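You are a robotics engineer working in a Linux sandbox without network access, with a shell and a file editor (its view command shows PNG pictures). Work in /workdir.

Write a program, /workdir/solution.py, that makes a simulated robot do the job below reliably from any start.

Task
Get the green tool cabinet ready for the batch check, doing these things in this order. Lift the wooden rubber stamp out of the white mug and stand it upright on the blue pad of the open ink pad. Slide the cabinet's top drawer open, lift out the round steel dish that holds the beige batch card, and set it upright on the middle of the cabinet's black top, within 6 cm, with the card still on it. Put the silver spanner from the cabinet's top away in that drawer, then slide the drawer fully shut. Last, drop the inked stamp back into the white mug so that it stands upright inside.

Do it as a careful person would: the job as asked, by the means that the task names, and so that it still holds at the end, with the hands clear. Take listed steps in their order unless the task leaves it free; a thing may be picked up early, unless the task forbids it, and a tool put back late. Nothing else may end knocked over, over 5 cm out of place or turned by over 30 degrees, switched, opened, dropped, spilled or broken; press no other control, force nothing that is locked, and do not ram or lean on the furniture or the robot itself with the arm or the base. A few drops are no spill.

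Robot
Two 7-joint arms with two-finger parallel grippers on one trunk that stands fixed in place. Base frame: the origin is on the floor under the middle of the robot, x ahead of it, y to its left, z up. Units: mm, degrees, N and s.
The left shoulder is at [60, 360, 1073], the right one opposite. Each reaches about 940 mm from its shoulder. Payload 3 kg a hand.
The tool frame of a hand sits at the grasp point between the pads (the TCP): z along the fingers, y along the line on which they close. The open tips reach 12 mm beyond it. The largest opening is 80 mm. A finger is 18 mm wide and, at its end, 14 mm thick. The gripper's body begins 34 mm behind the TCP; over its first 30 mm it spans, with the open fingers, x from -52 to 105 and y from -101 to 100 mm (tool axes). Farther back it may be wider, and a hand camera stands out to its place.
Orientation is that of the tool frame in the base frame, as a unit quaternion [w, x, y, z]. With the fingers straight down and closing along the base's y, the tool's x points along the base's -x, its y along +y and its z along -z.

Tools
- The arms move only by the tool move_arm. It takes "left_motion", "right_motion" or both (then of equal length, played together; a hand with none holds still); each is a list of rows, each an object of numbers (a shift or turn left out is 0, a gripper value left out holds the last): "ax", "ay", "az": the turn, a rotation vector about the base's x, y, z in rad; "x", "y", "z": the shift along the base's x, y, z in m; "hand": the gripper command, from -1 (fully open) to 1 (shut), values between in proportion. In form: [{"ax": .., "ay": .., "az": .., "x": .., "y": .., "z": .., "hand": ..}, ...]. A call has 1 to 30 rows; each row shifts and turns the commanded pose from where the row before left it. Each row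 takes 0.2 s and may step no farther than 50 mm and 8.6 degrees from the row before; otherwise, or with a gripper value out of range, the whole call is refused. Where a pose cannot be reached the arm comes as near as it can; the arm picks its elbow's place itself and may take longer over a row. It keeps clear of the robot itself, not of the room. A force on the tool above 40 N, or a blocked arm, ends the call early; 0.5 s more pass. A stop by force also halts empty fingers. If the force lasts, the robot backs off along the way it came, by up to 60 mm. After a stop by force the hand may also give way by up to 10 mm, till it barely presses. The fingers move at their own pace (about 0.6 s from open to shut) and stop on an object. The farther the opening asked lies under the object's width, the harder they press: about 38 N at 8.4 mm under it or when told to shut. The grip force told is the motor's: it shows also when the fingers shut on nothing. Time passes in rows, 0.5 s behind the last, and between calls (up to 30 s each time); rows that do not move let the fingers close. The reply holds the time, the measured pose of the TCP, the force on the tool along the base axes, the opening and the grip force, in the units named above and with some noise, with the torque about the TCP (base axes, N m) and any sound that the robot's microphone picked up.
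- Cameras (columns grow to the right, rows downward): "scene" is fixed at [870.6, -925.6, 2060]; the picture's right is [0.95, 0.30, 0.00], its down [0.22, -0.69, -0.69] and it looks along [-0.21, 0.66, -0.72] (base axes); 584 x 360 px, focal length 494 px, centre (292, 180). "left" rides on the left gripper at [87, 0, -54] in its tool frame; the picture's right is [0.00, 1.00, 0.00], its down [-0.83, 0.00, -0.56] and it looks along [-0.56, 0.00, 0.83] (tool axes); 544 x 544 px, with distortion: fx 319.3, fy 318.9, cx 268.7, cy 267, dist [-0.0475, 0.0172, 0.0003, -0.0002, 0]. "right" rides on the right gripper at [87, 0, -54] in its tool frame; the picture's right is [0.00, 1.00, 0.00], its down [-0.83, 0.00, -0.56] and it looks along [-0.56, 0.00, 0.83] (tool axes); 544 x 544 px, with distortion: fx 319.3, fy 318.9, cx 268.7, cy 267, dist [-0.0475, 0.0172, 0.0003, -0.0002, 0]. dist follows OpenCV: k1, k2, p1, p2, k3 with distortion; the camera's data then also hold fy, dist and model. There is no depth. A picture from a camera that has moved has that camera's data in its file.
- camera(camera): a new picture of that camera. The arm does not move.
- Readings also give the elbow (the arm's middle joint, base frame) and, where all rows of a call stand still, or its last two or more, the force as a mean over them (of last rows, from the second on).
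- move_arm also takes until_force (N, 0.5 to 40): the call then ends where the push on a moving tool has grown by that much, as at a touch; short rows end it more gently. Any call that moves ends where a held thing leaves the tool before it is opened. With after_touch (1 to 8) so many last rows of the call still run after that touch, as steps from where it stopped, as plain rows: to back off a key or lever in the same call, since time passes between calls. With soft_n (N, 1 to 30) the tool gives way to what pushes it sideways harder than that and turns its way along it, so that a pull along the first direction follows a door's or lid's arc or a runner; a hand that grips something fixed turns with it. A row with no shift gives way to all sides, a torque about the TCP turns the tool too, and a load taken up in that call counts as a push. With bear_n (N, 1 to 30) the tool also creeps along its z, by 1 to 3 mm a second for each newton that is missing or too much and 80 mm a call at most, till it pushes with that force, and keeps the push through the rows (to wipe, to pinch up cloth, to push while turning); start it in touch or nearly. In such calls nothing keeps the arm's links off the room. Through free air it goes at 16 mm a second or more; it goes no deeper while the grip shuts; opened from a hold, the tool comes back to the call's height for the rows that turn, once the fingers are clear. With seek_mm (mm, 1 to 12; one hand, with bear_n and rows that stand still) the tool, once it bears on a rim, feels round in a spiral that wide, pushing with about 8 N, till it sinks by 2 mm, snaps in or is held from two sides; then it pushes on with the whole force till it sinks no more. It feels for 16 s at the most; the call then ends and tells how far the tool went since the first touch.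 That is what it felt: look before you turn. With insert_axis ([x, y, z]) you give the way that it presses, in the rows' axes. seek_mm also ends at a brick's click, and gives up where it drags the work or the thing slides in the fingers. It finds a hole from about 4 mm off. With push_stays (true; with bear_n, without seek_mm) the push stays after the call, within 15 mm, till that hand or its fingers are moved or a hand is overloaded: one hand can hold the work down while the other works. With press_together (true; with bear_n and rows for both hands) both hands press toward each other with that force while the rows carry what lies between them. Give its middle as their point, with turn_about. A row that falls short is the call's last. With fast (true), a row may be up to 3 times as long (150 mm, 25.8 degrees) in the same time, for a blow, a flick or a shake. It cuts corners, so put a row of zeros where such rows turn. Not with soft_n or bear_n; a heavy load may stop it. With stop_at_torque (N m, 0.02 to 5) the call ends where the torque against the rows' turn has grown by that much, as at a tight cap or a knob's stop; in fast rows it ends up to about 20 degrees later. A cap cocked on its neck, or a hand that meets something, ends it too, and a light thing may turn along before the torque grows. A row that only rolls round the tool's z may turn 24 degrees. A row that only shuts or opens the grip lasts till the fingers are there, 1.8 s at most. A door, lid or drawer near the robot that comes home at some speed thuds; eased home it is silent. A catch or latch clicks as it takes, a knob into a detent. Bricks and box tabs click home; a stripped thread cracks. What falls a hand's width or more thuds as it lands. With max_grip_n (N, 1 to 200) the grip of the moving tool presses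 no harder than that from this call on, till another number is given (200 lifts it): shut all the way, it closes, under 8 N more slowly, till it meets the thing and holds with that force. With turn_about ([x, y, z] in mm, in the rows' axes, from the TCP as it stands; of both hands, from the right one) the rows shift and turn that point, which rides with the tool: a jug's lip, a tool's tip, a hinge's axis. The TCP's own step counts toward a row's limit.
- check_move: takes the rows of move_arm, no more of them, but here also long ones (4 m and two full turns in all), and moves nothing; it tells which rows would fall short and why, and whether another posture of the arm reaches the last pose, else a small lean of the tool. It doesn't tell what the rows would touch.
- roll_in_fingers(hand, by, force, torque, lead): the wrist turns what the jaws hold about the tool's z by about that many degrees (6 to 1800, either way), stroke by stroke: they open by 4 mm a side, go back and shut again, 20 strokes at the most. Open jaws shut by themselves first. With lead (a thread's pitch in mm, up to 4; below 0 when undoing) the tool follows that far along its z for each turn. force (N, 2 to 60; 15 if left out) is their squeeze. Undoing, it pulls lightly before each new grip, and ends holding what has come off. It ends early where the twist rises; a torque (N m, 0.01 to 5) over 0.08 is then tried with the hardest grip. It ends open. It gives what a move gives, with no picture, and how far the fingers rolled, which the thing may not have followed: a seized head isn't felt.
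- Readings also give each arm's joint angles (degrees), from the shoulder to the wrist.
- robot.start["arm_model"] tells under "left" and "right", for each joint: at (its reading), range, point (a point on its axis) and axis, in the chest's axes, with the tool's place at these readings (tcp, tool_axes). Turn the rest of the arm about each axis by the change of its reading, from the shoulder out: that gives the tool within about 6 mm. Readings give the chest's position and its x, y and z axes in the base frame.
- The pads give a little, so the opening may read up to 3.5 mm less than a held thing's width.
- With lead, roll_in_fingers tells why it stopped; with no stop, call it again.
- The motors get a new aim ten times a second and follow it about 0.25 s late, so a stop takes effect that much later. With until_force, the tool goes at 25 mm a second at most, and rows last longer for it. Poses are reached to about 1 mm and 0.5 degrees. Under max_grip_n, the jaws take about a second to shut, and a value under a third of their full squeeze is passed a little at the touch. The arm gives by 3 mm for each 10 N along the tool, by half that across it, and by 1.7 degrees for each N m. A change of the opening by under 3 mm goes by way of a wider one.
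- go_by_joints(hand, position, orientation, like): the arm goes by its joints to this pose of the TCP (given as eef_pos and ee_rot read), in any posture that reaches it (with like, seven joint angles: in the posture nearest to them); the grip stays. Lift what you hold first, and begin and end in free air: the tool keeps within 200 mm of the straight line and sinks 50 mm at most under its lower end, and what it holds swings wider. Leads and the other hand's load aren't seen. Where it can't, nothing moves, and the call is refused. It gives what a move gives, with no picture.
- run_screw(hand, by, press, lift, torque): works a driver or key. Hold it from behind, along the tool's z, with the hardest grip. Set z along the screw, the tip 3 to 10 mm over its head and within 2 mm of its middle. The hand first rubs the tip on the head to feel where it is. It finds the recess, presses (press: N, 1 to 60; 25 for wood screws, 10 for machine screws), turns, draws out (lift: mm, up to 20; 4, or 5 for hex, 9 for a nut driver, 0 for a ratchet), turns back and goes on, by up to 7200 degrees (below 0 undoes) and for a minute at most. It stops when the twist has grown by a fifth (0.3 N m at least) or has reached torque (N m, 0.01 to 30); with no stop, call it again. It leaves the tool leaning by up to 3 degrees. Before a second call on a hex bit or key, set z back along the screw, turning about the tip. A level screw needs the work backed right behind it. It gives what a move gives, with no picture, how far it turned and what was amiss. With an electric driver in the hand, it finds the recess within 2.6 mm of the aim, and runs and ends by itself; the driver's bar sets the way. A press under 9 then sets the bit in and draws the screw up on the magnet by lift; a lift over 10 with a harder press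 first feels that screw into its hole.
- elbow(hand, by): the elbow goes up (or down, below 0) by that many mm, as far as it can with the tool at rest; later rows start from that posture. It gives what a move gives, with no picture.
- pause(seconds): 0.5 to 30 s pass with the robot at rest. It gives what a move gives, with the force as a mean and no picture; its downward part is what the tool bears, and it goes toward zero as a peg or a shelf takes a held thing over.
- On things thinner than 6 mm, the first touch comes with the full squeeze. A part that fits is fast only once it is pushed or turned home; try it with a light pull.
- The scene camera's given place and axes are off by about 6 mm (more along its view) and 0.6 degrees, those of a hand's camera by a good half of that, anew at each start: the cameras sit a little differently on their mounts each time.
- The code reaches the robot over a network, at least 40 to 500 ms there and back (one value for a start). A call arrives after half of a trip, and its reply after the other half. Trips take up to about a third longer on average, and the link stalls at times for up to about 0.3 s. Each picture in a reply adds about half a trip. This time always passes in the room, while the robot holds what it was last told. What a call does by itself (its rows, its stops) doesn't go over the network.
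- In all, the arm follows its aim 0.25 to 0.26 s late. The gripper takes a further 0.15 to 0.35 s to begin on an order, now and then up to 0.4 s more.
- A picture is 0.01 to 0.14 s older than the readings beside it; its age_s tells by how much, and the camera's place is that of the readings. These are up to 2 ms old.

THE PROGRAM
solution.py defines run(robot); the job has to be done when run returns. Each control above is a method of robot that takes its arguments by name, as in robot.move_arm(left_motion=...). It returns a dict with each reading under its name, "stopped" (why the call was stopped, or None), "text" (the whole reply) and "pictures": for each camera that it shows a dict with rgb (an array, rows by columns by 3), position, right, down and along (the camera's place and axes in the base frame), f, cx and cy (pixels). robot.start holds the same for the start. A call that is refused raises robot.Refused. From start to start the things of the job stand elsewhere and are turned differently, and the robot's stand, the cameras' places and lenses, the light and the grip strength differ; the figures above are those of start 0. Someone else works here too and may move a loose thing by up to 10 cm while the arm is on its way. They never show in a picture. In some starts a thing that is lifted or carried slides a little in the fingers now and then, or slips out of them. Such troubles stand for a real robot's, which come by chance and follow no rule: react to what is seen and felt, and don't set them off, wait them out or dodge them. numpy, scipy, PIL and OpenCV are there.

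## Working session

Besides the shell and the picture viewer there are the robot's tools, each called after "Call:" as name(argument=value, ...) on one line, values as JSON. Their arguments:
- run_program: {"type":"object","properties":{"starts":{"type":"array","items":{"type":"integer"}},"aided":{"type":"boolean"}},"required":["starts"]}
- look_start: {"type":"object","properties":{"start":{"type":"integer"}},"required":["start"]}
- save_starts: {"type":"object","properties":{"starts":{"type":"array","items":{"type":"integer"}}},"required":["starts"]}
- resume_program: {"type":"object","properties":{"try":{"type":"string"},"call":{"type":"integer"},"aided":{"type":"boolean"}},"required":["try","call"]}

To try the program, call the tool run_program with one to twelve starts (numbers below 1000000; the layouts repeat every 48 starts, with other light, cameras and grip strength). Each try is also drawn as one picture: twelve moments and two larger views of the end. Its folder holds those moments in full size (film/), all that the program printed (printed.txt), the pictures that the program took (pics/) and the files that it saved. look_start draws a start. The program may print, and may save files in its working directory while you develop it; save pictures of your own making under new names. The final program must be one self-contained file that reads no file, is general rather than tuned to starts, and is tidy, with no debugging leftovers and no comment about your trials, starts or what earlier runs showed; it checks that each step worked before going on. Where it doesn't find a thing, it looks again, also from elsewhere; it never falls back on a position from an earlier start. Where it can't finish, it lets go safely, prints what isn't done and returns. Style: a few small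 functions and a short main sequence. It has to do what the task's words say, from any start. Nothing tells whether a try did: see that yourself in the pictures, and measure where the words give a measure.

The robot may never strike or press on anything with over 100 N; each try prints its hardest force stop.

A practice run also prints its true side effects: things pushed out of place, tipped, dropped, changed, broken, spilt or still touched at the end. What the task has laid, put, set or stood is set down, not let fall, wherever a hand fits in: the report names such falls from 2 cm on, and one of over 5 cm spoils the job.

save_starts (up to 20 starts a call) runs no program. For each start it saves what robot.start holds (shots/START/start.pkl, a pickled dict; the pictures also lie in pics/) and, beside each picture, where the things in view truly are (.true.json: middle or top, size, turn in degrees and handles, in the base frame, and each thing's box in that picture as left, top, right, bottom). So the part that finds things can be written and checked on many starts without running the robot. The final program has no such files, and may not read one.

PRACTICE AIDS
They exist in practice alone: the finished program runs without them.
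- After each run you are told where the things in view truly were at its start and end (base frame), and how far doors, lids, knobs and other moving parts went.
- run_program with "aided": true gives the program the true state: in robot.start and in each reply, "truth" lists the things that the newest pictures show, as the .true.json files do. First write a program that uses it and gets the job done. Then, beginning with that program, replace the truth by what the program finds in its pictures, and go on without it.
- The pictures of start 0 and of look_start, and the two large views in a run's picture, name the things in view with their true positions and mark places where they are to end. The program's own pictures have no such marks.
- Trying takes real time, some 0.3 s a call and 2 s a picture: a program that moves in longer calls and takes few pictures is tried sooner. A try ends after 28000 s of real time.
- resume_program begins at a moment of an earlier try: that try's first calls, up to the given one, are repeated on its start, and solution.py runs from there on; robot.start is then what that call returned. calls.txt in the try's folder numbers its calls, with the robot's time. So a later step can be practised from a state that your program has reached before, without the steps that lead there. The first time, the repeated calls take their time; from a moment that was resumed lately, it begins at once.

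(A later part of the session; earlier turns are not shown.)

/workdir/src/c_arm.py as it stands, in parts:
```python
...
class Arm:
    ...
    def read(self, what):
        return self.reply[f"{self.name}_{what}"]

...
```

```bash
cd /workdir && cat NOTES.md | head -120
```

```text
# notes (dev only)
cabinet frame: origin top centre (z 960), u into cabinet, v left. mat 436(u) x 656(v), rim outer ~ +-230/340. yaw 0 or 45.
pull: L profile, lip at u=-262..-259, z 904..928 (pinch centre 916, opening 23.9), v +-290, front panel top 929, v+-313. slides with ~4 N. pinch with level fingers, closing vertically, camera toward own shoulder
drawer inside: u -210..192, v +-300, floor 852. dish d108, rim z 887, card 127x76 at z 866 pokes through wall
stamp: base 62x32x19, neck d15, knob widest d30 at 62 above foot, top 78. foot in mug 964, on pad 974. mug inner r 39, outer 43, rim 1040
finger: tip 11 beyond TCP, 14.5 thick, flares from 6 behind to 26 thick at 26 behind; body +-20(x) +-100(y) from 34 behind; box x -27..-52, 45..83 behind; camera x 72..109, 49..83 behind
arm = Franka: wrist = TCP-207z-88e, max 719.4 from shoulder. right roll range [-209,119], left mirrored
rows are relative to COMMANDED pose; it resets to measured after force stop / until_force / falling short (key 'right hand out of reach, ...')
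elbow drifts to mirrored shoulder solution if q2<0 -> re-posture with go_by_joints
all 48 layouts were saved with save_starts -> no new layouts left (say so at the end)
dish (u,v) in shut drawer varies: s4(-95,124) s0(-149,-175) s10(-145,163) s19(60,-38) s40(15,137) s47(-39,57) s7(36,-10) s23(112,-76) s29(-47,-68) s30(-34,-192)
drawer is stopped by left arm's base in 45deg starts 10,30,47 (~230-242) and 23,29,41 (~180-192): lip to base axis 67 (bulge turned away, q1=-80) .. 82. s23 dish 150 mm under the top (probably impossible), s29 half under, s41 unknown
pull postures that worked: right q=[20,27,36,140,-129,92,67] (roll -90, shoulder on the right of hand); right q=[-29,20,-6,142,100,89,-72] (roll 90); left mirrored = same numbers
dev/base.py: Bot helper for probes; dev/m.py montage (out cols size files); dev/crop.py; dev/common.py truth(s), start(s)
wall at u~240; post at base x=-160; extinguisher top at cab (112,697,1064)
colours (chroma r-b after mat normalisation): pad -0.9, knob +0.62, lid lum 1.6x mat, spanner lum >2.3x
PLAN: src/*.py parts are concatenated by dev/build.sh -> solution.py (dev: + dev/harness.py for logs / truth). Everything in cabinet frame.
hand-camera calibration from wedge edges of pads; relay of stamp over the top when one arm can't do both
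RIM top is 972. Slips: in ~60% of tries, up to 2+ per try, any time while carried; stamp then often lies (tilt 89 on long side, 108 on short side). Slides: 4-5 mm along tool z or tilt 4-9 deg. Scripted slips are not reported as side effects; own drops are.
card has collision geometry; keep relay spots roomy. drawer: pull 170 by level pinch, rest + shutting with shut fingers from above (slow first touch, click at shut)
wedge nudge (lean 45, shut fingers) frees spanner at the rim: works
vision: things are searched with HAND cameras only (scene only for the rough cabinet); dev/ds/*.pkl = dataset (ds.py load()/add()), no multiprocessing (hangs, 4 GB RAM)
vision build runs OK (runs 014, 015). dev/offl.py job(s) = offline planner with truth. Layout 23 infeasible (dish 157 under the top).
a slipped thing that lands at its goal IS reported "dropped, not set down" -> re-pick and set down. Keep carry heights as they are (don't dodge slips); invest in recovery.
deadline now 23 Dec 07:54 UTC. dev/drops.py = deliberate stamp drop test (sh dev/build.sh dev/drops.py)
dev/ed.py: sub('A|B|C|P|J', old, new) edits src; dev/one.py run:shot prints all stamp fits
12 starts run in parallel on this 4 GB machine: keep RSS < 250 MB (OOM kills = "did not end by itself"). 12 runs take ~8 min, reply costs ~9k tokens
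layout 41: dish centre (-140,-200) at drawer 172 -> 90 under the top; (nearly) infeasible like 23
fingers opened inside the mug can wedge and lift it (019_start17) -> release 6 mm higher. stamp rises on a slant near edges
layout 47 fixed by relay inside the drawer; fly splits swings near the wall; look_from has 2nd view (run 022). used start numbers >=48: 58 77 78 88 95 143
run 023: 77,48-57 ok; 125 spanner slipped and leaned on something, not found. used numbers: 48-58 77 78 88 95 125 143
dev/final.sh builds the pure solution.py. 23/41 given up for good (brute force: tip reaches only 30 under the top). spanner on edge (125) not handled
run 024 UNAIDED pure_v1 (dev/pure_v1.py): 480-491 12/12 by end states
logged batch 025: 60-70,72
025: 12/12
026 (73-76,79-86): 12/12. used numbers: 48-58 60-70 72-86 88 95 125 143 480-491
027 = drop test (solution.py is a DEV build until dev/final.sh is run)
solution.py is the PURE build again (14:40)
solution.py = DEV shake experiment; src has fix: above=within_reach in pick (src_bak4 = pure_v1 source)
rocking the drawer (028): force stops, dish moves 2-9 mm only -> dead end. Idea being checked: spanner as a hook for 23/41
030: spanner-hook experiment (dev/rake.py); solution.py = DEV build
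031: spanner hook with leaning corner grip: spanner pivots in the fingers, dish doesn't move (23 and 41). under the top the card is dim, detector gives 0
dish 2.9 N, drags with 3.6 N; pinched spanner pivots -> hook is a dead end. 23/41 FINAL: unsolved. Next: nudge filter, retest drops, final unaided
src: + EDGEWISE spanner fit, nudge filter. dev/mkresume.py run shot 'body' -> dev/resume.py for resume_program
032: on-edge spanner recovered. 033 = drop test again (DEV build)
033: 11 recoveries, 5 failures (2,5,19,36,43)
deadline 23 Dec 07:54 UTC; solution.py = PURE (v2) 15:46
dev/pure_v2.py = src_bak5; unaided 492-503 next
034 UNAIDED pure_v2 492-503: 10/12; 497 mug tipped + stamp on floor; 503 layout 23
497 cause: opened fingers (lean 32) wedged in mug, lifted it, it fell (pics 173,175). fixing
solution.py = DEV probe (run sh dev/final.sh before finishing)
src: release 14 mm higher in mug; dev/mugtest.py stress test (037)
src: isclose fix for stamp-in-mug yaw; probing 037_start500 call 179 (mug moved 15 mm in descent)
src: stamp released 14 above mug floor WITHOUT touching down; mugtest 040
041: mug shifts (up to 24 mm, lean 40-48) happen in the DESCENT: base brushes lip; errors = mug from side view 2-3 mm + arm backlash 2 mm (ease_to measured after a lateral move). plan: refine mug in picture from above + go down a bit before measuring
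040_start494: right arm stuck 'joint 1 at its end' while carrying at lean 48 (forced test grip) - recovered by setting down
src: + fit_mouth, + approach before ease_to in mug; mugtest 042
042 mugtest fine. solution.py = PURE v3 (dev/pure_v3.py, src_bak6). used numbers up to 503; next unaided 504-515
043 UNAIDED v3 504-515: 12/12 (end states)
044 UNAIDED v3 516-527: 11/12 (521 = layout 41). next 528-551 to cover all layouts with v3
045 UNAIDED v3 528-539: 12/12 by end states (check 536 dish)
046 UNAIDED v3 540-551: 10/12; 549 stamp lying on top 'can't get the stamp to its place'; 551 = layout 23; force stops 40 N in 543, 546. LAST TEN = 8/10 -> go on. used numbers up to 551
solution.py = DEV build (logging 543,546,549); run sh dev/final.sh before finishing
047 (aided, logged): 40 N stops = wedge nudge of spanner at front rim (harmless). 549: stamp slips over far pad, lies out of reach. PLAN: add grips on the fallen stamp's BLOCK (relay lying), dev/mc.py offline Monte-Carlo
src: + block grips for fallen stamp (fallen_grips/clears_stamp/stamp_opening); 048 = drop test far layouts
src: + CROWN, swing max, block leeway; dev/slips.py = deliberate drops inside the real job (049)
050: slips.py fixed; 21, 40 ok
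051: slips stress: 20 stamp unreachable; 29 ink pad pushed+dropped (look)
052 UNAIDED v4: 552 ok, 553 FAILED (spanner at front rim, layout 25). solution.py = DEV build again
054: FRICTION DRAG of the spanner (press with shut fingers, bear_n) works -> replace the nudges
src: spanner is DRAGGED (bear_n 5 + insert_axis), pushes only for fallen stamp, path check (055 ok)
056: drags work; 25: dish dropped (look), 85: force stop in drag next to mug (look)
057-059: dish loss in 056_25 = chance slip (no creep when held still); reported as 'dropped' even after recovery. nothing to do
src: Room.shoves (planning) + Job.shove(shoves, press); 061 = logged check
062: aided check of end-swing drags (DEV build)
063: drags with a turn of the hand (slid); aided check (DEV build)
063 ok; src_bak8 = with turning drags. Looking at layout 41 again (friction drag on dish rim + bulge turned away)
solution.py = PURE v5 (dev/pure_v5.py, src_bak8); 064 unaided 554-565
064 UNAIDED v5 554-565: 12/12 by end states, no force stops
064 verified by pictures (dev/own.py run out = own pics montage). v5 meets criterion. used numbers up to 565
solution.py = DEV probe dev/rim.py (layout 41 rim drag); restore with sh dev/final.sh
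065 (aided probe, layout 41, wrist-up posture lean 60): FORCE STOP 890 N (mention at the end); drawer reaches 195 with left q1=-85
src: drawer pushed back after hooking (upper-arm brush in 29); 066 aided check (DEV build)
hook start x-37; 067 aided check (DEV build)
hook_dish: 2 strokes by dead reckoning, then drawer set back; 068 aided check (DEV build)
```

```bash
cd /workdir && ls -la . dev | head -150; cat dev/final.sh; ls runs | tail -20
```

```text
.:
total 168
drwxr-xr-x  16 agent agent  4096 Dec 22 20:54 .
drwxr-xr-x  22 root  root   4096 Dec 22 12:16 ..
drwxr-xr-x   3 agent agent  4096 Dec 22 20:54 dev
-rw-r--r--   1 agent agent 12004 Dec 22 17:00 log.txt
drwxr-xr-x   2 agent agent  4096 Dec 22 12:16 pics
drwxr-xr-x 306 agent agent 12288 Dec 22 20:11 runs
drwxr-xr-x  54 agent agent  4096 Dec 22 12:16 shots
-rw-r--r--   1 agent agent 72078 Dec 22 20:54 solution.py
drwxr-xr-x   2 agent agent  4096 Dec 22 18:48 src
drwxr-xr-x   2 agent agent  4096 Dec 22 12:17 src_aided_bak
drwxr-xr-x   2 agent agent  4096 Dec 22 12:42 src_bak2
drwxr-xr-x   2 agent agent  4096 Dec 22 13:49 src_bak3
drwxr-xr-x   2 agent agent  4096 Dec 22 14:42 src_bak4
drwxr-xr-x   2 agent agent  4096 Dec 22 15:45 src_bak5
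drwxr-xr-x   2 agent agent  4096 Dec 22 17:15 src_bak6
drwxr-xr-x   2 agent agent  4096 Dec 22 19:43 src_bak8
drwxr-xr-x   2 agent agent  4096 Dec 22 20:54 src_bak9
drwxr-xr-x   3 agent agent  4096 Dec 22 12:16 start0

dev:
total 18272
drwxr-xr-x  3 agent agent    4096 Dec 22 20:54 .
drwxr-xr-x 16 agent agent    4096 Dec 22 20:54 ..
-rw-r--r--  1 agent agent     419 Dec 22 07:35 bad.py
-rw-r--r--  1 agent agent    4085 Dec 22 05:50 base.py
-rw-r--r--  1 agent agent     242 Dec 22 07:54 brief.sh
-rw-r--r--  1 agent agent     147 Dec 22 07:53 build.sh
-rw-r--r--  1 agent agent     105 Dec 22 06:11 build_aided.sh
-rw-r--r--  1 agent agent    2354 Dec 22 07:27 cab.py
-rw-r--r--  1 agent agent    1227 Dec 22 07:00 cal.py
-rw-r--r--  1 agent agent    1492 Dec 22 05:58 col.py
-rw-r--r--  1 agent agent    2162 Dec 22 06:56 col2.py
-rw-r--r--  1 agent agent     381 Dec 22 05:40 common.py
-rw-r--r--  1 agent agent    1304 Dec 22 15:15 cover.py
-rw-r--r--  1 agent agent     764 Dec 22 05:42 crop.py
-rw-r--r--  1 agent agent    2784 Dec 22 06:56 data.py
-rw-r--r--  1 agent agent    1677 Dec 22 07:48 dims.py
-rw-r--r--  1 agent agent     757 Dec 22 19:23 drag.py
-rw-r--r--  1 agent agent    2061 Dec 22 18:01 drops.py
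drwxr-xr-x  2 agent agent   20480 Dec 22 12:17 ds
-rw-r--r--  1 agent agent    1140 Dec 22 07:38 ds.py
-rw-r--r--  1 agent agent     271 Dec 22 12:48 ed.py
-rw-r--r--  1 agent agent    1200 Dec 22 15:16 edge.py
-rw-r--r--  1 agent agent    1065 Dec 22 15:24 edge2.py
-rw-r--r--  1 agent agent     803 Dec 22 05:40 ex1.py
-rw-r--r--  1 agent agent    1106 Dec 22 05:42 ex2.py
-rw-r--r--  1 agent agent    1778 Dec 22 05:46 ex3.py
-rw-r--r--  1 agent agent    1980 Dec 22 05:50 ex4.py
-rw-r--r--  1 agent agent    1563 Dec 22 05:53 ex5.py
-rw-r--r--  1 agent agent     301 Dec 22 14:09 final.sh
-rw-r--r--  1 agent agent     635 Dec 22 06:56 fing.py
-rw-r--r--  1 agent agent    1767 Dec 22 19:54 fk.py
-rw-r--r--  1 agent agent     989 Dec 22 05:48 geo.py
-rw-r--r--  1 agent agent 2874394 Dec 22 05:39 hand.png
-rw-r--r--  1 agent agent    4005 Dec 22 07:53 harness.py
-rw-r--r--  1 agent agent     888 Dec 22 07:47 held.py
-rw-r--r--  1 agent agent     596 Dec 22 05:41 m.py
-rw-r--r--  1 agent agent    1945 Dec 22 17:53 mc.py
-rw-r--r--  1 agent agent    2112 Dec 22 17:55 mc2.py
-rw-r--r--  1 agent agent    1015 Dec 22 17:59 mc3.py
-rw-r--r--  1 agent agent    1055 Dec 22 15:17 mkresume.py
-rw-r--r--  1 agent agent     420 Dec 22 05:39 mont.py
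-rw-r--r--  1 agent agent     485 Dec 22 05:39 mont2.py
-rw-r--r--  1 agent agent    2175 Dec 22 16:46 mugtest.py
-rw-r--r--  1 agent agent    1378 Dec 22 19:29 nudge_offline.py
-rw-r--r--  1 agent agent    1700 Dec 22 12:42 odd.py
-rw-r--r--  1 agent agent    1380 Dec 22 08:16 offl.py
-rw-r--r--  1 agent agent     884 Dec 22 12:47 one.py
-rw-r--r--  1 agent agent    1291 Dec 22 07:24 over.py
-rw-r--r--  1 agent agent     455 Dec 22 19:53 own.py
-rw-r--r--  1 agent agent   66646 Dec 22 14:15 pure_v1.py
-rw-r--r--  1 agent agent   67291 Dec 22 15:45 pure_v2.py
-rw-r--r--  1 agent agent   68054 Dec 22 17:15 pure_v3.py
-rw-r--r--  1 agent agent   72078 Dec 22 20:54 pure_v6.py
-rw-r--r--  1 agent agent    3373 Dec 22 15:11 rake.py
-rw-r--r--  1 agent agent     461 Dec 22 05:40 reach.py
-rw-r--r--  1 agent agent    1235 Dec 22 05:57 rect.py
-rw-r--r--  1 agent agent     532 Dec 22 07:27 rescene.py
-rw-r--r--  1 agent agent    2208 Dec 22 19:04 resume.py
-rw-r--r--  1 agent agent    2024 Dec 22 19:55 rim.py
-rw-r--r--  1 agent agent 3512780 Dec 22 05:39 scene0.png
-rw-r--r--  1 agent agent 3511113 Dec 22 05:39 scene1.png
-rw-r--r--  1 agent agent 3594655 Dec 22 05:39 scene2.png
-rw-r--r--  1 agent agent 3530821 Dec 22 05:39 scene3.png
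-rw-r--r--  1 agent agent    1244 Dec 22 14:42 shake.py
-rw-r--r--  1 agent agent     665 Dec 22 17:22 sheet.py
-rw-r--r--  1 agent agent     669 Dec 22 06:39 shots.py
-rw-r--r--  1 agent agent     964 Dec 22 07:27 show.py
-rw-r--r--  1 agent agent     918 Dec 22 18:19 slips.py
-rw-r--r--  1 agent agent    2183 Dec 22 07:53 srch.py
-rw-r--r--  1 agent agent    1160 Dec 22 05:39 summ.py
-rw-r--r--  1 agent agent    1478 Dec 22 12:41 sv.py
-rw-r--r--  1 agent agent     243 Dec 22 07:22 t2.sh
-rw-r--r--  1 agent agent    1479 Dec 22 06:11 truth_eyes.py
-rw-r--r--  1 agent agent 1108720 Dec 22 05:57 v.png
cd /workdir; cat src/a_head.py src/b_eyes.py src/c_arm.py src/d_plan.py src/e_job.py | grep -v '^ *log(' | python3 -c "
import sys,re; print(re.sub(r'\n{4,}','\n\n\n',sys.stdin.read()).rstrip())" > solution.py; python3 -c "import solution"; wc solution.py; grep -n "log(" solution.py | grep -v np.log
064_start558
064_start559
064_start560
064_start561
064_start562
064_start563
064_start564
064_start565
065_start41
066_start125
066_start29
066_start77
067_start125
067_start173
067_start29
067_start77
068_start125
068_start173
068_start29
068_start77
```

```bash
cd /workdir && cat src_bak8/a_head.py src_bak8/b_eyes.py src_bak8/c_arm.py src_bak8/d_plan.py src_bak8/e_job.py | grep -v '^ *log(' | python3 -c "
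import sys,re; print(re.sub(r'\n{4,}','\n\n\n',sys.stdin.read()).rstrip())" > dev/pure_v5.py; diff dev/pure_v5.py solution.py; ls runs/064_start554
```

```text
1189,1193c1189,1206
<         for shoves in room.hooks(self.arms) if name == "dish" else room.nudges(self.arms, name):
<             if self.shove(shoves, press=name == "spanner"):
<                 self.find(name, near=room.things[name][:3, 3])
<                 return True
<         return False
---
>         if name == "dish":
>             moved = self.hook_dish()
>         else:
>             moved = any(self.shove(shoves, press=name == "spanner") for shoves in room.nudges(self.arms, name))
>         if moved:
>             self.find(name, near=room.things[name][:3, 3])
>         return moved
> 
>     def hook_dish(self):
>         """Draw the dish out from under the top in two strokes; False if there is no way."""
>         room, moved = self.room, False
>         for _ in range(2):
>             went = next(filter(None, map(self.shove, room.hooks(self.arms))), 0)
>             room.things["dish"] = shifted(room.things["dish"], [min(15 - went, 0), 0, 0])
>             moved |= went > 0
>         if moved:
>             self.shove_drawer(room.drawer)              # it may have come along, into an arm's way
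>         return moved
calls.txt
film
film.png
pics
printed.txt
solution.py
```

```bash
cd /workdir && sed -n 1,480p solution.py
```

```text
"""Get the tool cabinet ready for the batch check.

Lengths are in mm, angles in degrees.  Poses are 4 x 4 matrices in the cabinet's frame: the origin
is on the floor under the middle of the top, x points to the wall, y to the left and z up.  A
thing's own origin is the middle of its foot.
"""
from collections import namedtuple
from itertools import islice, product

import cv2
import numpy as np
from scipy.optimize import minimize
from scipy.spatial.transform import Rotation

# The cabinet
TOP, RIM, RAIL, FLOOR = 960, 972, 931, 852      # heights: mat, its rim, the top's underside, drawer floor
MAT = np.array([220, 330])                      # half sizes of the black mat
FACE, WALL = -230, 238                          # x of the cabinet's front and of the wall behind it
LIP, PULL, PULL_TOP = -262, 916, 928            # the pull: x of its lip when shut, its middle and top height
INSIDE_FRONT, INSIDE_SIDE = -210, 300
AJAR, TRAVEL = 170, 365                         # how far the drawer is drawn by its pull, and in all

# The things
KNOB, MUG_FLOOR, MUG_HEIGHT, PAD_HEIGHT, CARD_HEIGHT = 62, 4, 80, 14, 14


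class Failed(Exception):
    """A step that can't be finished."""


# ------------------------------------------------------------------------------------- geometry

def at(x=0, y=0, z=0, yaw=0):
    pose = turn("z", yaw)
    pose[:3, 3] = x, y, z
    return pose


def turn(axis, angle):
    pose = np.eye(4)
    pose[:3, :3] = Rotation.from_euler(axis, angle, degrees=True).as_matrix()
    return pose


def hand_down(azimuth=0, lean=0, roll=0):
    """Fingers down, leaning toward the azimuth; at roll 0 the camera is on the low, near side."""
    return turn("z", azimuth) @ turn("y", 180 - lean) @ turn("z", roll)


def shifted(poses, by):
    poses = np.array(poses)
    poses[..., :3, 3] += by
    return poses


def slid(poses, stroke):
    """The poses after a level stroke: a shift along x and y, and a turn on the spot."""
    poses = shifted(poses, stroke * [1, 1, 0])
    poses[..., :3, :3] = turn("z", stroke[2])[:3, :3] @ poses[..., :3, :3]
    return poses


def raised(pose, height):
    return shifted(pose, [0, 0, height - pose[2, 3]])


def placed(poses, points):
    """Points given in the frame of each pose, in the outer frame."""
    return np.asarray(points, float) @ np.swapaxes(poses[..., :3, :3], -1, -2) + poses[..., None, :3, 3]


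def yaw_of(pose):
    return np.degrees(np.arctan2(pose[1, 0], pose[0, 0]))


def gap(a, b):
    return np.linalg.norm(a[:3, 3] - b[:3, 3])


def change(a, b):
    """How far apart two poses of a small thing are, its turn included."""
    return gap(a, b) + 25 * np.linalg.norm(a[:3, :3] - b[:3, :3])


def unit(v):
    return v / np.linalg.norm(v, axis=-1, keepdims=True)


def grid(*axes):
    return np.array(list(product(*axes)), float)


def ring(radius, z=0, count=16):
    a = np.arange(count) * 2 * np.pi / count
    return np.c_[radius * np.cos(a), radius * np.sin(a), np.full(count, z)]


def box(x0, x1, y0, y1, z0, z1):
    return (x0 + x1) / 2, (y0 + y1) / 2, (z0 + z1) / 2, (x1 - x0) / 2, (y1 - y0) / 2, (z1 - z0) / 2, 0


def cylinder(centre, radius, z0, z1):
    return centre[0], centre[1], (z0 + z1) / 2, 0, 0, (z1 - z0) / 2, radius


def clearance(points, solids):
    """Distance of each set of points (..., n, 3) from the nearest solid; below 0 inside one."""
    x, y, z = np.ascontiguousarray(np.moveaxis(points, -1, 0), np.float32)
    least = np.full(points.shape[:-2], np.inf)
    for cx, cy, cz, hx, hy, hz, radius in np.array(solids, np.float32):
        dx, dy, dz = abs(x - cx) - hx, abs(y - cy) - hy, abs(z - cz) - hz
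        side = np.sqrt(dx.clip(0) ** 2 + dy.clip(0) ** 2) + np.maximum(dx, dy).clip(None, 0) - radius
        distance = np.sqrt(side.clip(0) ** 2 + dz.clip(0) ** 2) + np.maximum(side, dz).clip(None, 0)
        least = np.minimum(least, distance.min(-1))
    return least


# --------------------------------------------------------------------------------------- seeing
# A shape is a table of points on a thing's edges: x, y, z, the outward normal, the colour on the
# inner side, and whether the point counts only while it lies on the silhouette.

DARK, BRIGHT, GREY, BLUE, WOOD, CARD = range(6)
FINGER_TIPS = 0.22                              # the slope of the ray under which the fingers hide a hand's view


def colour_maps(rgb, mat):
    """How much each pixel is of each colour, judged against the colour of the black mat."""
    def above(value, limit, blur):
        return ((value - limit) / blur + 0.5).clip(0, 1)

    r, g, b = np.moveaxis(np.log((rgb + 4) / (mat + 4)), -1, 0)
    light, green = np.exp((r + g + b) / 3), above(g - (r + b) / 2, 0.15, 0.14)
    wood = above(r - g, 0.18, 0.1) * above(r - b, 0.4, 0.24)
    card = above(r - b, 0.17, 0.14) * above(light, 2, 1) * (1 - wood) * (1 - green)
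    plain = 1 - np.max([green, above(b - r, 0.2, 0.2), wood], 0)
    return np.float32([plain * above(-light, -1.9, 1), plain * (1 - card) * above(light, 2, 1.4),
                       plain * above(-abs(light - 1.8), -0.6, 0.4), above(b - r, 0.55, 0.5) * (1 - green),
                       wood * above(g - r, -0.72, 0.1), card])


def edge(points, normals, colour, smooth=0, apart=0):
    points, normals = np.broadcast_arrays(np.array(points, float), unit(np.array(normals, float)))
    return np.c_[points, normals, np.tile([colour, smooth, apart], (len(points), 1))]


def rectangle(half_x, half_y, z, colour, step):
    xs, ys = (np.linspace(-half, half, 4 * round(half / step) + 1)[1::2] for half in (half_x, half_y))
    return np.vstack([edge(grid(xs, [s * half_y], [z]), [0, s, 0], colour) for s in (-1, 1)]
                     + [edge(grid([s * half_x], ys, [z]), [s, 0, 0], colour) for s in (-1, 1)])


def circle(radius, z, colour, count, outward=1, x=0):
    return edge(ring(radius, z, count) + [x, 0, 0], ring(outward, 0, count), colour)


def turned(profile, colour, count):
    """A surface turned on a lathe, through points (radius, height) from the bottom up."""
    slopes = np.gradient(np.array(profile, float), axis=0)
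    return np.vstack([edge(ring(radius, z, count), ring(up, -out, count), colour, 1)
                      for (radius, z), (out, up) in zip(profile, slopes)])


def block(half, z, colour):
    """The twelve rounded edges of a block."""
    edges = []
    for axis, a, b, angle in product(range(3), (-1, 1), (-1, 1), np.radians([15, 45, 75])):
        normal, (long, wide, high) = np.array([0, a * np.cos(angle), b * np.sin(angle)]), np.roll(half, -axis)
        points = grid(np.linspace(-long, long, round(long / 3) + 1)[1:-1], [a * (wide - 2)], [b * (high - 2)])
        edges.append(edge(np.roll(points + 2 * normal, axis, 1) + [0, 0, z], np.roll(normal, axis), colour, 1))
    return np.vstack(edges)


MOUTH = circle(40.8, 79, BRIGHT, 54)


def mug_shape():
    handle = []
    for angle in np.radians(range(-60, 61, 15)):
        out = np.array([np.cos(angle), 0, np.sin(angle)])
        normals = ring(1, count=12)[:, :2] @ [out, [0, 1, 0]]
        handle.append(edge([45, 0, 48] + out * [28, 0, 24] + normals * [3, 6.5, 3], normals, BRIGHT, 1))
    wall = turned([(35, 0), (39, 1), (41.5, 4), (42.5, 10), (42.5, 25), (42.5, 40), (42.5, 55)], BRIGHT, 36)
    return np.vstack([MOUTH, wall, *handle])


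def spanner_shape():
    shaft = [edge([[x, s * (7.6 + x / 70), 3.5] for x in range(-54, 55, 9)], [0, s, 0], BRIGHT) for s in (-1, 1)]
    return np.vstack([*shaft, circle(15.5, 3, BRIGHT, 12, x=73)[[2, 3, 4, 8, 9, 10]], edge([[68, 0, 3]], [1, 0, 0], BRIGHT),
                      circle(11.5, 7, BRIGHT, 10, x=-76)[2:9], circle(6.5, 8, BRIGHT, 4, -1, x=-76)])


def edgewise_shape():
    """The spanner standing on its edge."""
    normals = ring(1, count=24)[1::2, [2, 0, 1]]
    section = 2 * normals + [0, 0, 4.5] * np.sign(normals)
    return np.vstack([edge(section + [x, 0, 13], normals, BRIGHT, 1) for x in range(-81, 82, 9)])


def dish_shape():
    card = rectangle(63.7, 38.3, CARD_HEIGHT, CARD, 6)
    return np.vstack([card[np.hypot(card[:, 0], card[:, 1]) > 54], circle(55.3, 35, DARK, 36, -1)])


BASE = np.array([30, 14.6, 8.1])                # half sizes of the stamp's block
STAMP_HANDLE = [(7.3, 17), (7, 26), (6.4, 35), (10, 45), (14.2, 54), (15.7, 61), (14.2, 67), (10.5, 71.5), (6, 74), (1, 75)]
STAMP_PARTS = [np.vstack([grid(*[(-half, half) for half in BASE - 3 + extra]) for extra in 3 * np.eye(3)]) + [0, 0, 9.5],
               *[np.vstack([ring(*point) for point in part]) for part in (STAMP_HANDLE[:3], STAMP_HANDLE[2:])]]


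def stamp_shape():
    return np.vstack([block(BASE, 9.5, WOOD), turned(STAMP_HANDLE[1:], WOOD, 18)])


def pad_shape():
    return np.vstack([rectangle(50.5, 31.5, 0, BLUE, 8), *[edge(grid(range(-36, 37, 18), [0], [-4]), [0, -1, 0], GREY, apart=y) for y in (58, 82)]])


def rim_shape(eye):
    """Where the mat ends, seen from a point: the near parts of the rim hide a strip of it."""
    shape = rectangle(*MAT, TOP, DARK, 25)
    shape[((eye - shape[:, :3]) * shape[:, 3:6]).sum(1) > 0, 2] = RIM - 3
    return shape


# For each thing: its shape; a colour that shows within some mm of its axis at some height; the step
# between the turns tried; the least match; and the ways it can rest.
Looks = namedtuple("Looks", "shape colour spread height step least rests")
LOOKS = {"dish": Looks(dish_shape(), CARD, 42, CARD_HEIGHT, 10, 0.3, [at()]),
         "mug": Looks(mug_shape(), BRIGHT, 24, 45, 20, 0.35, [at()]),
         "pad": Looks(pad_shape(), BLUE, 30, 0, 10, 0.35, [at(z=PAD_HEIGHT)]),
         "spanner": Looks(spanner_shape(), BRIGHT, 0, 4, 6, 0.48, [at()]),
         "stamp": Looks(stamp_shape(), WOOD, 0, KNOB, 15, 0.5,
                        [at(), at(z=16) @ turn("x", 89), at(z=35.4) @ turn("y", 108)])}
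EDGEWISE = LOOKS["spanner"]._replace(shape=edgewise_shape(), height=13)
FINGER_EDGES = np.vstack([edge([*grid([7.7], [s * 49.8], range(-1, 12, 2)), *grid(range(-7, 6, 2), [s * 49], [-4.5])],
                               [0, s, 0], DARK) for s in (-1, 1)])


def climb(score, pose, steps, pivot=0):
    """The best pose near a given one, and its score.  The steps say what may change: shifts along x and y,
    a turn about z, a shift along z, turns about x and y; the turns are about a point on the pose's z axis."""
    centre = (pose @ [0, 0, pivot, 1])[:3]

    def changed(by):
        by, spin = np.r_[by, np.zeros(6 - len(by))], np.eye(4)
        spin[:3, :3] = Rotation.from_rotvec(np.radians(by[[4, 5, 2]])).as_matrix()
        return shifted(spin @ shifted(pose, -centre), centre + by[[0, 1, 3]])

    simplex = np.vstack([np.zeros(len(steps)), np.diag(steps)])
    found = minimize(lambda by: -score(changed(by)[None])[0], simplex[0], method="Nelder-Mead",
                     options=dict(initial_simplex=simplex, xatol=0.1, fatol=1e-3, maxfev=80 * len(steps)))
    return changed(found.x), -found.fun


def camera_pose(picture):
    return np.vstack([np.column_stack([picture[key] for key in ("right", "down", "along", "position")]), [0, 0, 0, 1]])


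class View:
    """A picture freed of distortion and sorted into colours, and the pose of its camera."""

    def __init__(self, picture, pose):
        self.pose = pose
        self.lens = np.array([[picture["f"], 0, picture["cx"]], [0, picture.get("fy", picture["f"]), picture["cy"]], [0, 0, 1]])
        self.rgb = cv2.GaussianBlur(np.float32(cv2.undistort(picture["rgb"], self.lens, picture.get("dist"))), (0, 0), 0.6)
        rows, columns = np.indices(self.rgb.shape[:2])
        self.rays = np.float32(np.dstack([columns, rows, np.ones_like(rows)]) @ np.linalg.inv(self.lens).T)
        self.clear = self.rays[..., 1] < (FINGER_TIPS if "dist" in picture else 1)

    def balance(self, where=True):
        """Take the darker of the colourless pixels in some part of the picture for the mat's black."""
        logs = np.log(self.rgb + 4)
        grey = (np.ptp(logs, axis=2) < 0.35) & (logs[..., 1] - logs[..., 0] < 0.1)
        grey &= where if (grey & where).sum() > 3000 else True
        grey &= logs.mean(2) < np.percentile(logs.mean(2)[grey], 10) + 0.5
        self.maps = colour_maps(self.rgb, np.median(self.rgb[grey], 0))

    def ground(self, height):
        """For each pixel, x and y of what it shows if that lies at this height."""
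        rays = np.moveaxis(self.rays @ self.pose[:3, :3].T, -1, 0)
        return self.pose[:2, 3, None, None] + rays[:2] * (height - self.pose[2, 3]) / rays[2].clip(None, -1e-3)

    def share(self, points):
        """The share of the points that lie in the clear part of the picture."""
        x, y, depth = placed(np.linalg.inv(self.pose), points).T
        return np.mean((abs(x) < 0.84 * depth) & (y > -0.84 * depth) & (y < FINGER_TIPS * depth))

    def cover(self, pose, *parts):
        """The pixels that some convex parts of a thing take up."""
        canvas = np.zeros(self.clear.shape, np.uint8)
        for points in parts:
            seen = placed(np.linalg.inv(self.pose) @ pose, points) @ self.lens.T
            cv2.fillConvexPoly(canvas, cv2.convexHull(np.int32(8 * seen[:, :2] / seen[:, 2:].clip(20))), 1, shift=3)
        return canvas.view(bool)

    def stamp_matcher(self, near, visible):
        """A function that tells for poses of the stamp how well its silhouette fills the wood in the picture;
        covering white, which may be its label, costs less than covering anything else."""
        wood = self.maps[WOOD] * visible
        label = cv2.morphologyEx(self.maps[[WOOD, BRIGHT, CARD]].max(0), cv2.MORPH_CLOSE, np.ones((5, 5))) * visible - wood
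        total = wood[self.cover(near, grid((-60, 60), (-60, 60), (-25, 100)))].sum() + 30
        gain = 2 * wood - visible + 0.7 * label
        return lambda poses: np.array([gain[self.cover(pose, *STAMP_PARTS)].sum() / total for pose in poses])

    def matcher(self, shape, width, near, visible):
        """A function that tells for many poses how well the shape's edges lie on those in the picture."""
        pixel = max(np.linalg.norm(near - self.pose[:3, 3]), 60) / self.lens[0, 0]
        width, height = max(width, 1.1 * pixel), len(self.clear)
        colours, layer = np.unique(shape[:, 6].astype(int), return_inverse=True)
        sheet = np.float32(np.vstack([np.where(visible, cv2.GaussianBlur(self.maps[colour], (0, 0), width / pixel), np.nan)
                                      for colour in colours]))
        points, normals, smooth = np.float32(shape[:, :3]), np.float32(shape[:, 3:6]), np.float32(shape[:, 7])
        probes = np.float32(np.c_[np.vstack([points + s * (width + shape[:, 8:]) * normals for s in (-1, 1)]), np.ones(2 * len(shape))])

        def match(poses):
            seen = np.linalg.inv(self.pose) @ poses
            u, v, depth = np.moveaxis(np.float32(self.lens @ seen[:, :3]) @ probes.T, 1, 0)
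            u, v = u / depth.clip(1), v / depth.clip(1)
            u[(v < 0) | (v > height - 1)] = -9
            values = cv2.remap(sheet, u, v + np.float32(np.tile(layer * height, 2)), cv2.INTER_LINEAR, borderValue=np.nan)
            contrast = np.nan_to_num(values[:, :len(shape)] - values[:, len(shape):])
            eye = np.float32(np.linalg.inv(seen)[:, :3, 3])
            facing = (eye @ normals.T - (points * normals).sum(1)) / np.linalg.norm(eye - points.mean(0), axis=1)[:, None]
            weights = np.exp(-smooth * (facing / 0.22) ** 2)
            return (weights * contrast).sum(1) / weights.sum(1) / 0.68
        return lambda poses: np.concatenate([match(poses[first:first + 500]) for first in range(0, len(poses), 500)])

    def search(self, looks, rest, visible, region, hint):
        """The best pose, with its match, of a thing that rests in a given way somewhere in a region."""
        key = (rest @ [0, 0, looks.height, 1])[:3]
        x, y = self.ground(key[2])
        hits = visible & region(x, y) & (self.maps[looks.colour] > 0.5)
        if hits.sum() < 20:
            return None, 0
        around = grid(*[range(-looks.spread, looks.spread + 1, 6)] * 2) @ [1, 1j]
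        spots = np.unique(np.unique(6 * np.round((x[hits] + 1j * y[hits]) / 6))[:, None] + around[abs(around) <= looks.spread])
        turns = np.array([at(yaw=yaw) @ shifted(rest, -key * [1, 1, 0]) for yaw in range(0, 360, looks.step)])
        spots = np.c_[spots.real, spots.imag, np.zeros(len(spots))]
        rough = self.matcher(looks.shape, 4, np.median(spots, 0) + [0, 0, key[2]], visible)
        scores = np.array([rough(shifted(np.tile(pose, (len(spots), 1, 1)), spots)) for pose in turns])
        best = scores.max(1)
        peaks = np.argsort(-best * (best >= np.maximum(np.roll(best, 1), np.roll(best, -1))))[:3]
        seeds = [shifted(turns[i], spots[scores[i].argmax()]) for i in peaks]
        seeds += [hint] if hint is not None and np.allclose(hint[2], rest[2], atol=0.5) else []
        fine = self.matcher(looks.shape, 1.3, seeds[0][:3, 3], visible)
        fits = [climb(fine, climb(rough, seed, [3, 3, 5], looks.height)[0], [1.5, 1.5, 2], looks.height) for seed in seeds]
        if looks.colour == WOOD:
            fits = [(pose, self.stamp_matcher(pose, visible)([pose])[0]) for pose, _ in fits]
        return max(((pose, (score + likeness(pose, hint)) * region(*(pose @ [0, 0, looks.height, 1])[:2]))
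                    for pose, score in fits), key=lambda fit: fit[1])

    def search_stamp(self, wood, support):
        """The best pose, with its match, of a stamp that rests anyhow, its lowest point at about some height."""
        x, y = (np.median(values[wood]) for values in self.ground(support + 25))
        seeds = np.array([at(x, y, support + 25, yaw) @ turn(axis, tilt) @ at(z=-30)
                          for yaw, axis, tilt in product(range(0, 360, 30), "xy", (15, 50, 80, 105))])
        match = self.stamp_matcher(at(x, y, support - 10), self.clear)

        def score_of(poses):
            return match(poses) - ((placed(poses, np.vstack(STAMP_PARTS))[..., 2].min(1) - support) / 45) ** 2

        fits = [climb(score_of, seeds[i], [4, 4, 12, 4, 12, 12], 30) for i in np.argsort(-match(seeds))[:4]]
        return climb(score_of, max(fits, key=lambda fit: fit[1])[0], [2, 2, 5, 2, 5, 5], 30)


def likeness(pose, hint):
    """The credit that a fit gets for agreeing with where the thing was last."""
    return 0 if hint is None else 0.04 * (gap(pose, hint) < 15) + 0.02 * (gap(pose, hint) < 110) * (pose * hint)[:3, :3].sum()


def camera_mount(start, hand):
    """How a hand's camera really sits, told by where its picture shows the open fingers."""
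    picture = start["pictures"][hand]
    view, tool = View(picture, np.eye(4)), np.linalg.inv(camera_pose(picture)) @ tool_pose(start, hand)
    view.maps = -np.log(view.rgb.mean(2) + 4)[None]
    match = view.matcher(FINGER_EDGES, 0.7, tool[:3, 3], True)
    shifts = np.array([at(*by) for by in grid(range(-9, 10), range(-9, 10), range(-14, 15, 2))])
    shift = shifts[match(shifts @ tool).argmax()]
    return np.linalg.inv(climb(lambda poses: match(poses @ tool), shift, [0.5, 0.5, 0.3, 1])[0])


def fit_cabinet(views, pose, widths):
    for width in widths:
        matches = [view.matcher(rim_shape((np.linalg.inv(pose) @ view.pose)[:3, 3]), width, pose[:3, 3] + [0, 0, TOP], view.clear)
                   for view in views]
        pose, score = climb(lambda poses: sum(match(poses) for match in matches), pose, [width, width, width / 5])
    return pose, score


class Eyes:
    """Finds the cabinet, and with the hands' cameras the things on and in it."""

    def __init__(self, robot, room):
        self.robot, self.room = robot, room
        self.mounts = {"scene": np.eye(4), **{hand: camera_mount(robot.start, hand) for hand in ("left", "right")}}
        views = [self.base_view(camera, picture) for camera, picture in robot.start["pictures"].items()]
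        poses = np.array([at(x, y, 0, yaw) for x, y, yaw in grid(range(450, 1101, 25), range(-700, 701, 25), range(-75, 76, 5))])
        scores = sum(view.matcher(rectangle(*MAT, TOP + 6, DARK, 60), 20, [800, 0, TOP], view.clear)(poses) for view in views)
        self.cabinet = fit_cabinet(views, poses[scores.argmax()], (20, 10))[0]

    def base_view(self, camera, picture):
        view = View(picture, camera_pose(picture) @ self.mounts[camera])
        view.balance()
        return view

    def picture(self, hand):
        return self.robot.camera(camera=hand)["pictures"][hand]

    def align(self, hand):
        """Fit the cabinet closely to a hand's view of its top; False if that shows too little of it."""
        pose, score = fit_cabinet([self.base_view(hand, self.picture(hand))], self.cabinet, (15, 5, 2))
        if score > 0.5:
            self.cabinet = pose
        return score > 0.5

    def view(self, hand):
        picture = self.picture(hand)
        view = View(picture, np.linalg.inv(self.cabinet) @ camera_pose(picture) @ self.mounts[hand])
        view.balance(on_mat(*view.ground(TOP)) & view.clear)
        return view

    def places(self, view, name, things):
        """Where to search for a thing: how it may rest, what of the picture shows that, the region, a weight."""
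        out, visible = self.room.drawer, view.clear.copy()
        if name != "stamp":
            visible &= cv2.dilate(view.maps[WOOD], np.ones((9, 9))) < 0.5
            for other in {"dish", "mug"} & set(things) - {name}:
                visible &= ~view.cover(things[other], LOOKS[other].shape[:, :3])
        elif "mug" in things:
            mouth = view.cover(things["mug"], ring(41, MUG_HEIGHT))
            yield at(z=TOP + MUG_FLOOR), visible & mouth, over(things["mug"], 15, 15), 1.15
            visible &= ~mouth
        for rest in LOOKS[name].rests:
            if name == "stamp" and "pad" in things:
                yield shifted(rest, [0, 0, TOP + PAD_HEIGHT]), visible, over(things["pad"], 58, 40), 1
                yield shifted(rest, [0, 0, TOP]), visible, lambda x, y: on_mat(x, y) & ~over(things["pad"], 68, 50)(x, y), 1
            else:
                yield shifted(rest, [0, 0, TOP]), visible, on_mat, 1
        if out > 50 and name in ("dish", "spanner"):
            x, y = view.ground(PULL_TOP)
            opening = (x > INSIDE_FRONT - out) & (abs(y) < INSIDE_SIDE) & (np.maximum(x, view.ground(RIM)[0]) < FACE)
            yield at(z=FLOOR), visible & opening, lambda x, y: abs(y) < INSIDE_SIDE, 1

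    def odd_rests(self, view):
        """Fits, with their weights, of a stamp that leans on something or is caught on the mug."""
        wood = (view.maps[WOOD] > 0.5) & view.clear & over(at(), *MAT + 25)(*view.ground(TOP + 25))
        mug = self.room.things.get("mug", at(2000))
        if (wood & ~view.cover(mug, ring(44, MUG_HEIGHT))).sum() < 0.25 * wood.sum() + 100:
            return []
        fits = [view.search_stamp(wood, support) for support in (TOP, TOP + MUG_HEIGHT - 30, TOP + MUG_HEIGHT)]
        return [(pose, score, 0.95 - gap(pose, view.pose) / 5000) for pose, score in fits
                if pose is fits[0][0] or gap(pose, mug @ at(z=70)) < 65]

    def survey(self, view, *wanted, **held):
        """Note the poses of the wanted things, and of any other that has moved; returns the names of those seen."""
        things, seen = self.room.things, set()
        for name in (name for name in LOOKS if name not in held):
            guises = [(LOOKS[name], 1)] + [(EDGEWISE, 0.7)] * (name == "spanner" and name in wanted)
            fits = [(*view.search(looks, *place, things.get(name)), weight * trust)
                    for *place, weight in self.places(view, name, {**things, **held}) for looks, trust in guises]
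            if name == "stamp" and name in wanted and max(score * weight for _, score, weight in fits) < 0.9:
                fits += self.odd_rests(view)
            pose, score, weight = max(fits, key=lambda fit: fit[1] * fit[2])
            if name == "stamp" and score > 0 and np.isclose(pose[2, 3], TOP + MUG_FLOOR):
                pose = at(*pose[:3, 3])                 # only the round knob shows in the mug
            score *= score > 0 and weight * view.share(placed(pose, LOOKS[name].shape[:, :3])) ** 2
            if score > LOOKS[name].least + 0.1 * (name not in wanted):
                seen.add(name)
                if name in wanted or name not in things or gap(pose, things[name]) > 12:
                    things[name] = pose
        return seen

    def stamp_in_hand(self, view, expected):
        """The pose of the held stamp, which may have turned or tilted in the fingers."""
        match, knob = view.stamp_matcher(expected, np.ones_like(view.clear)), expected @ [0, 0, KNOB, 1]

        def score_of(poses):
            moved, tilted = (poses @ [0, 0, KNOB, 1] - knob) / 60, poses[:, :, 2] - expected[:, 2]
            return match(poses) - (moved ** 2 + 0.6 * tilted ** 2).sum(1) + 0.015 * (poses[:, :, 0] @ expected[:, 0] - 1)
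```

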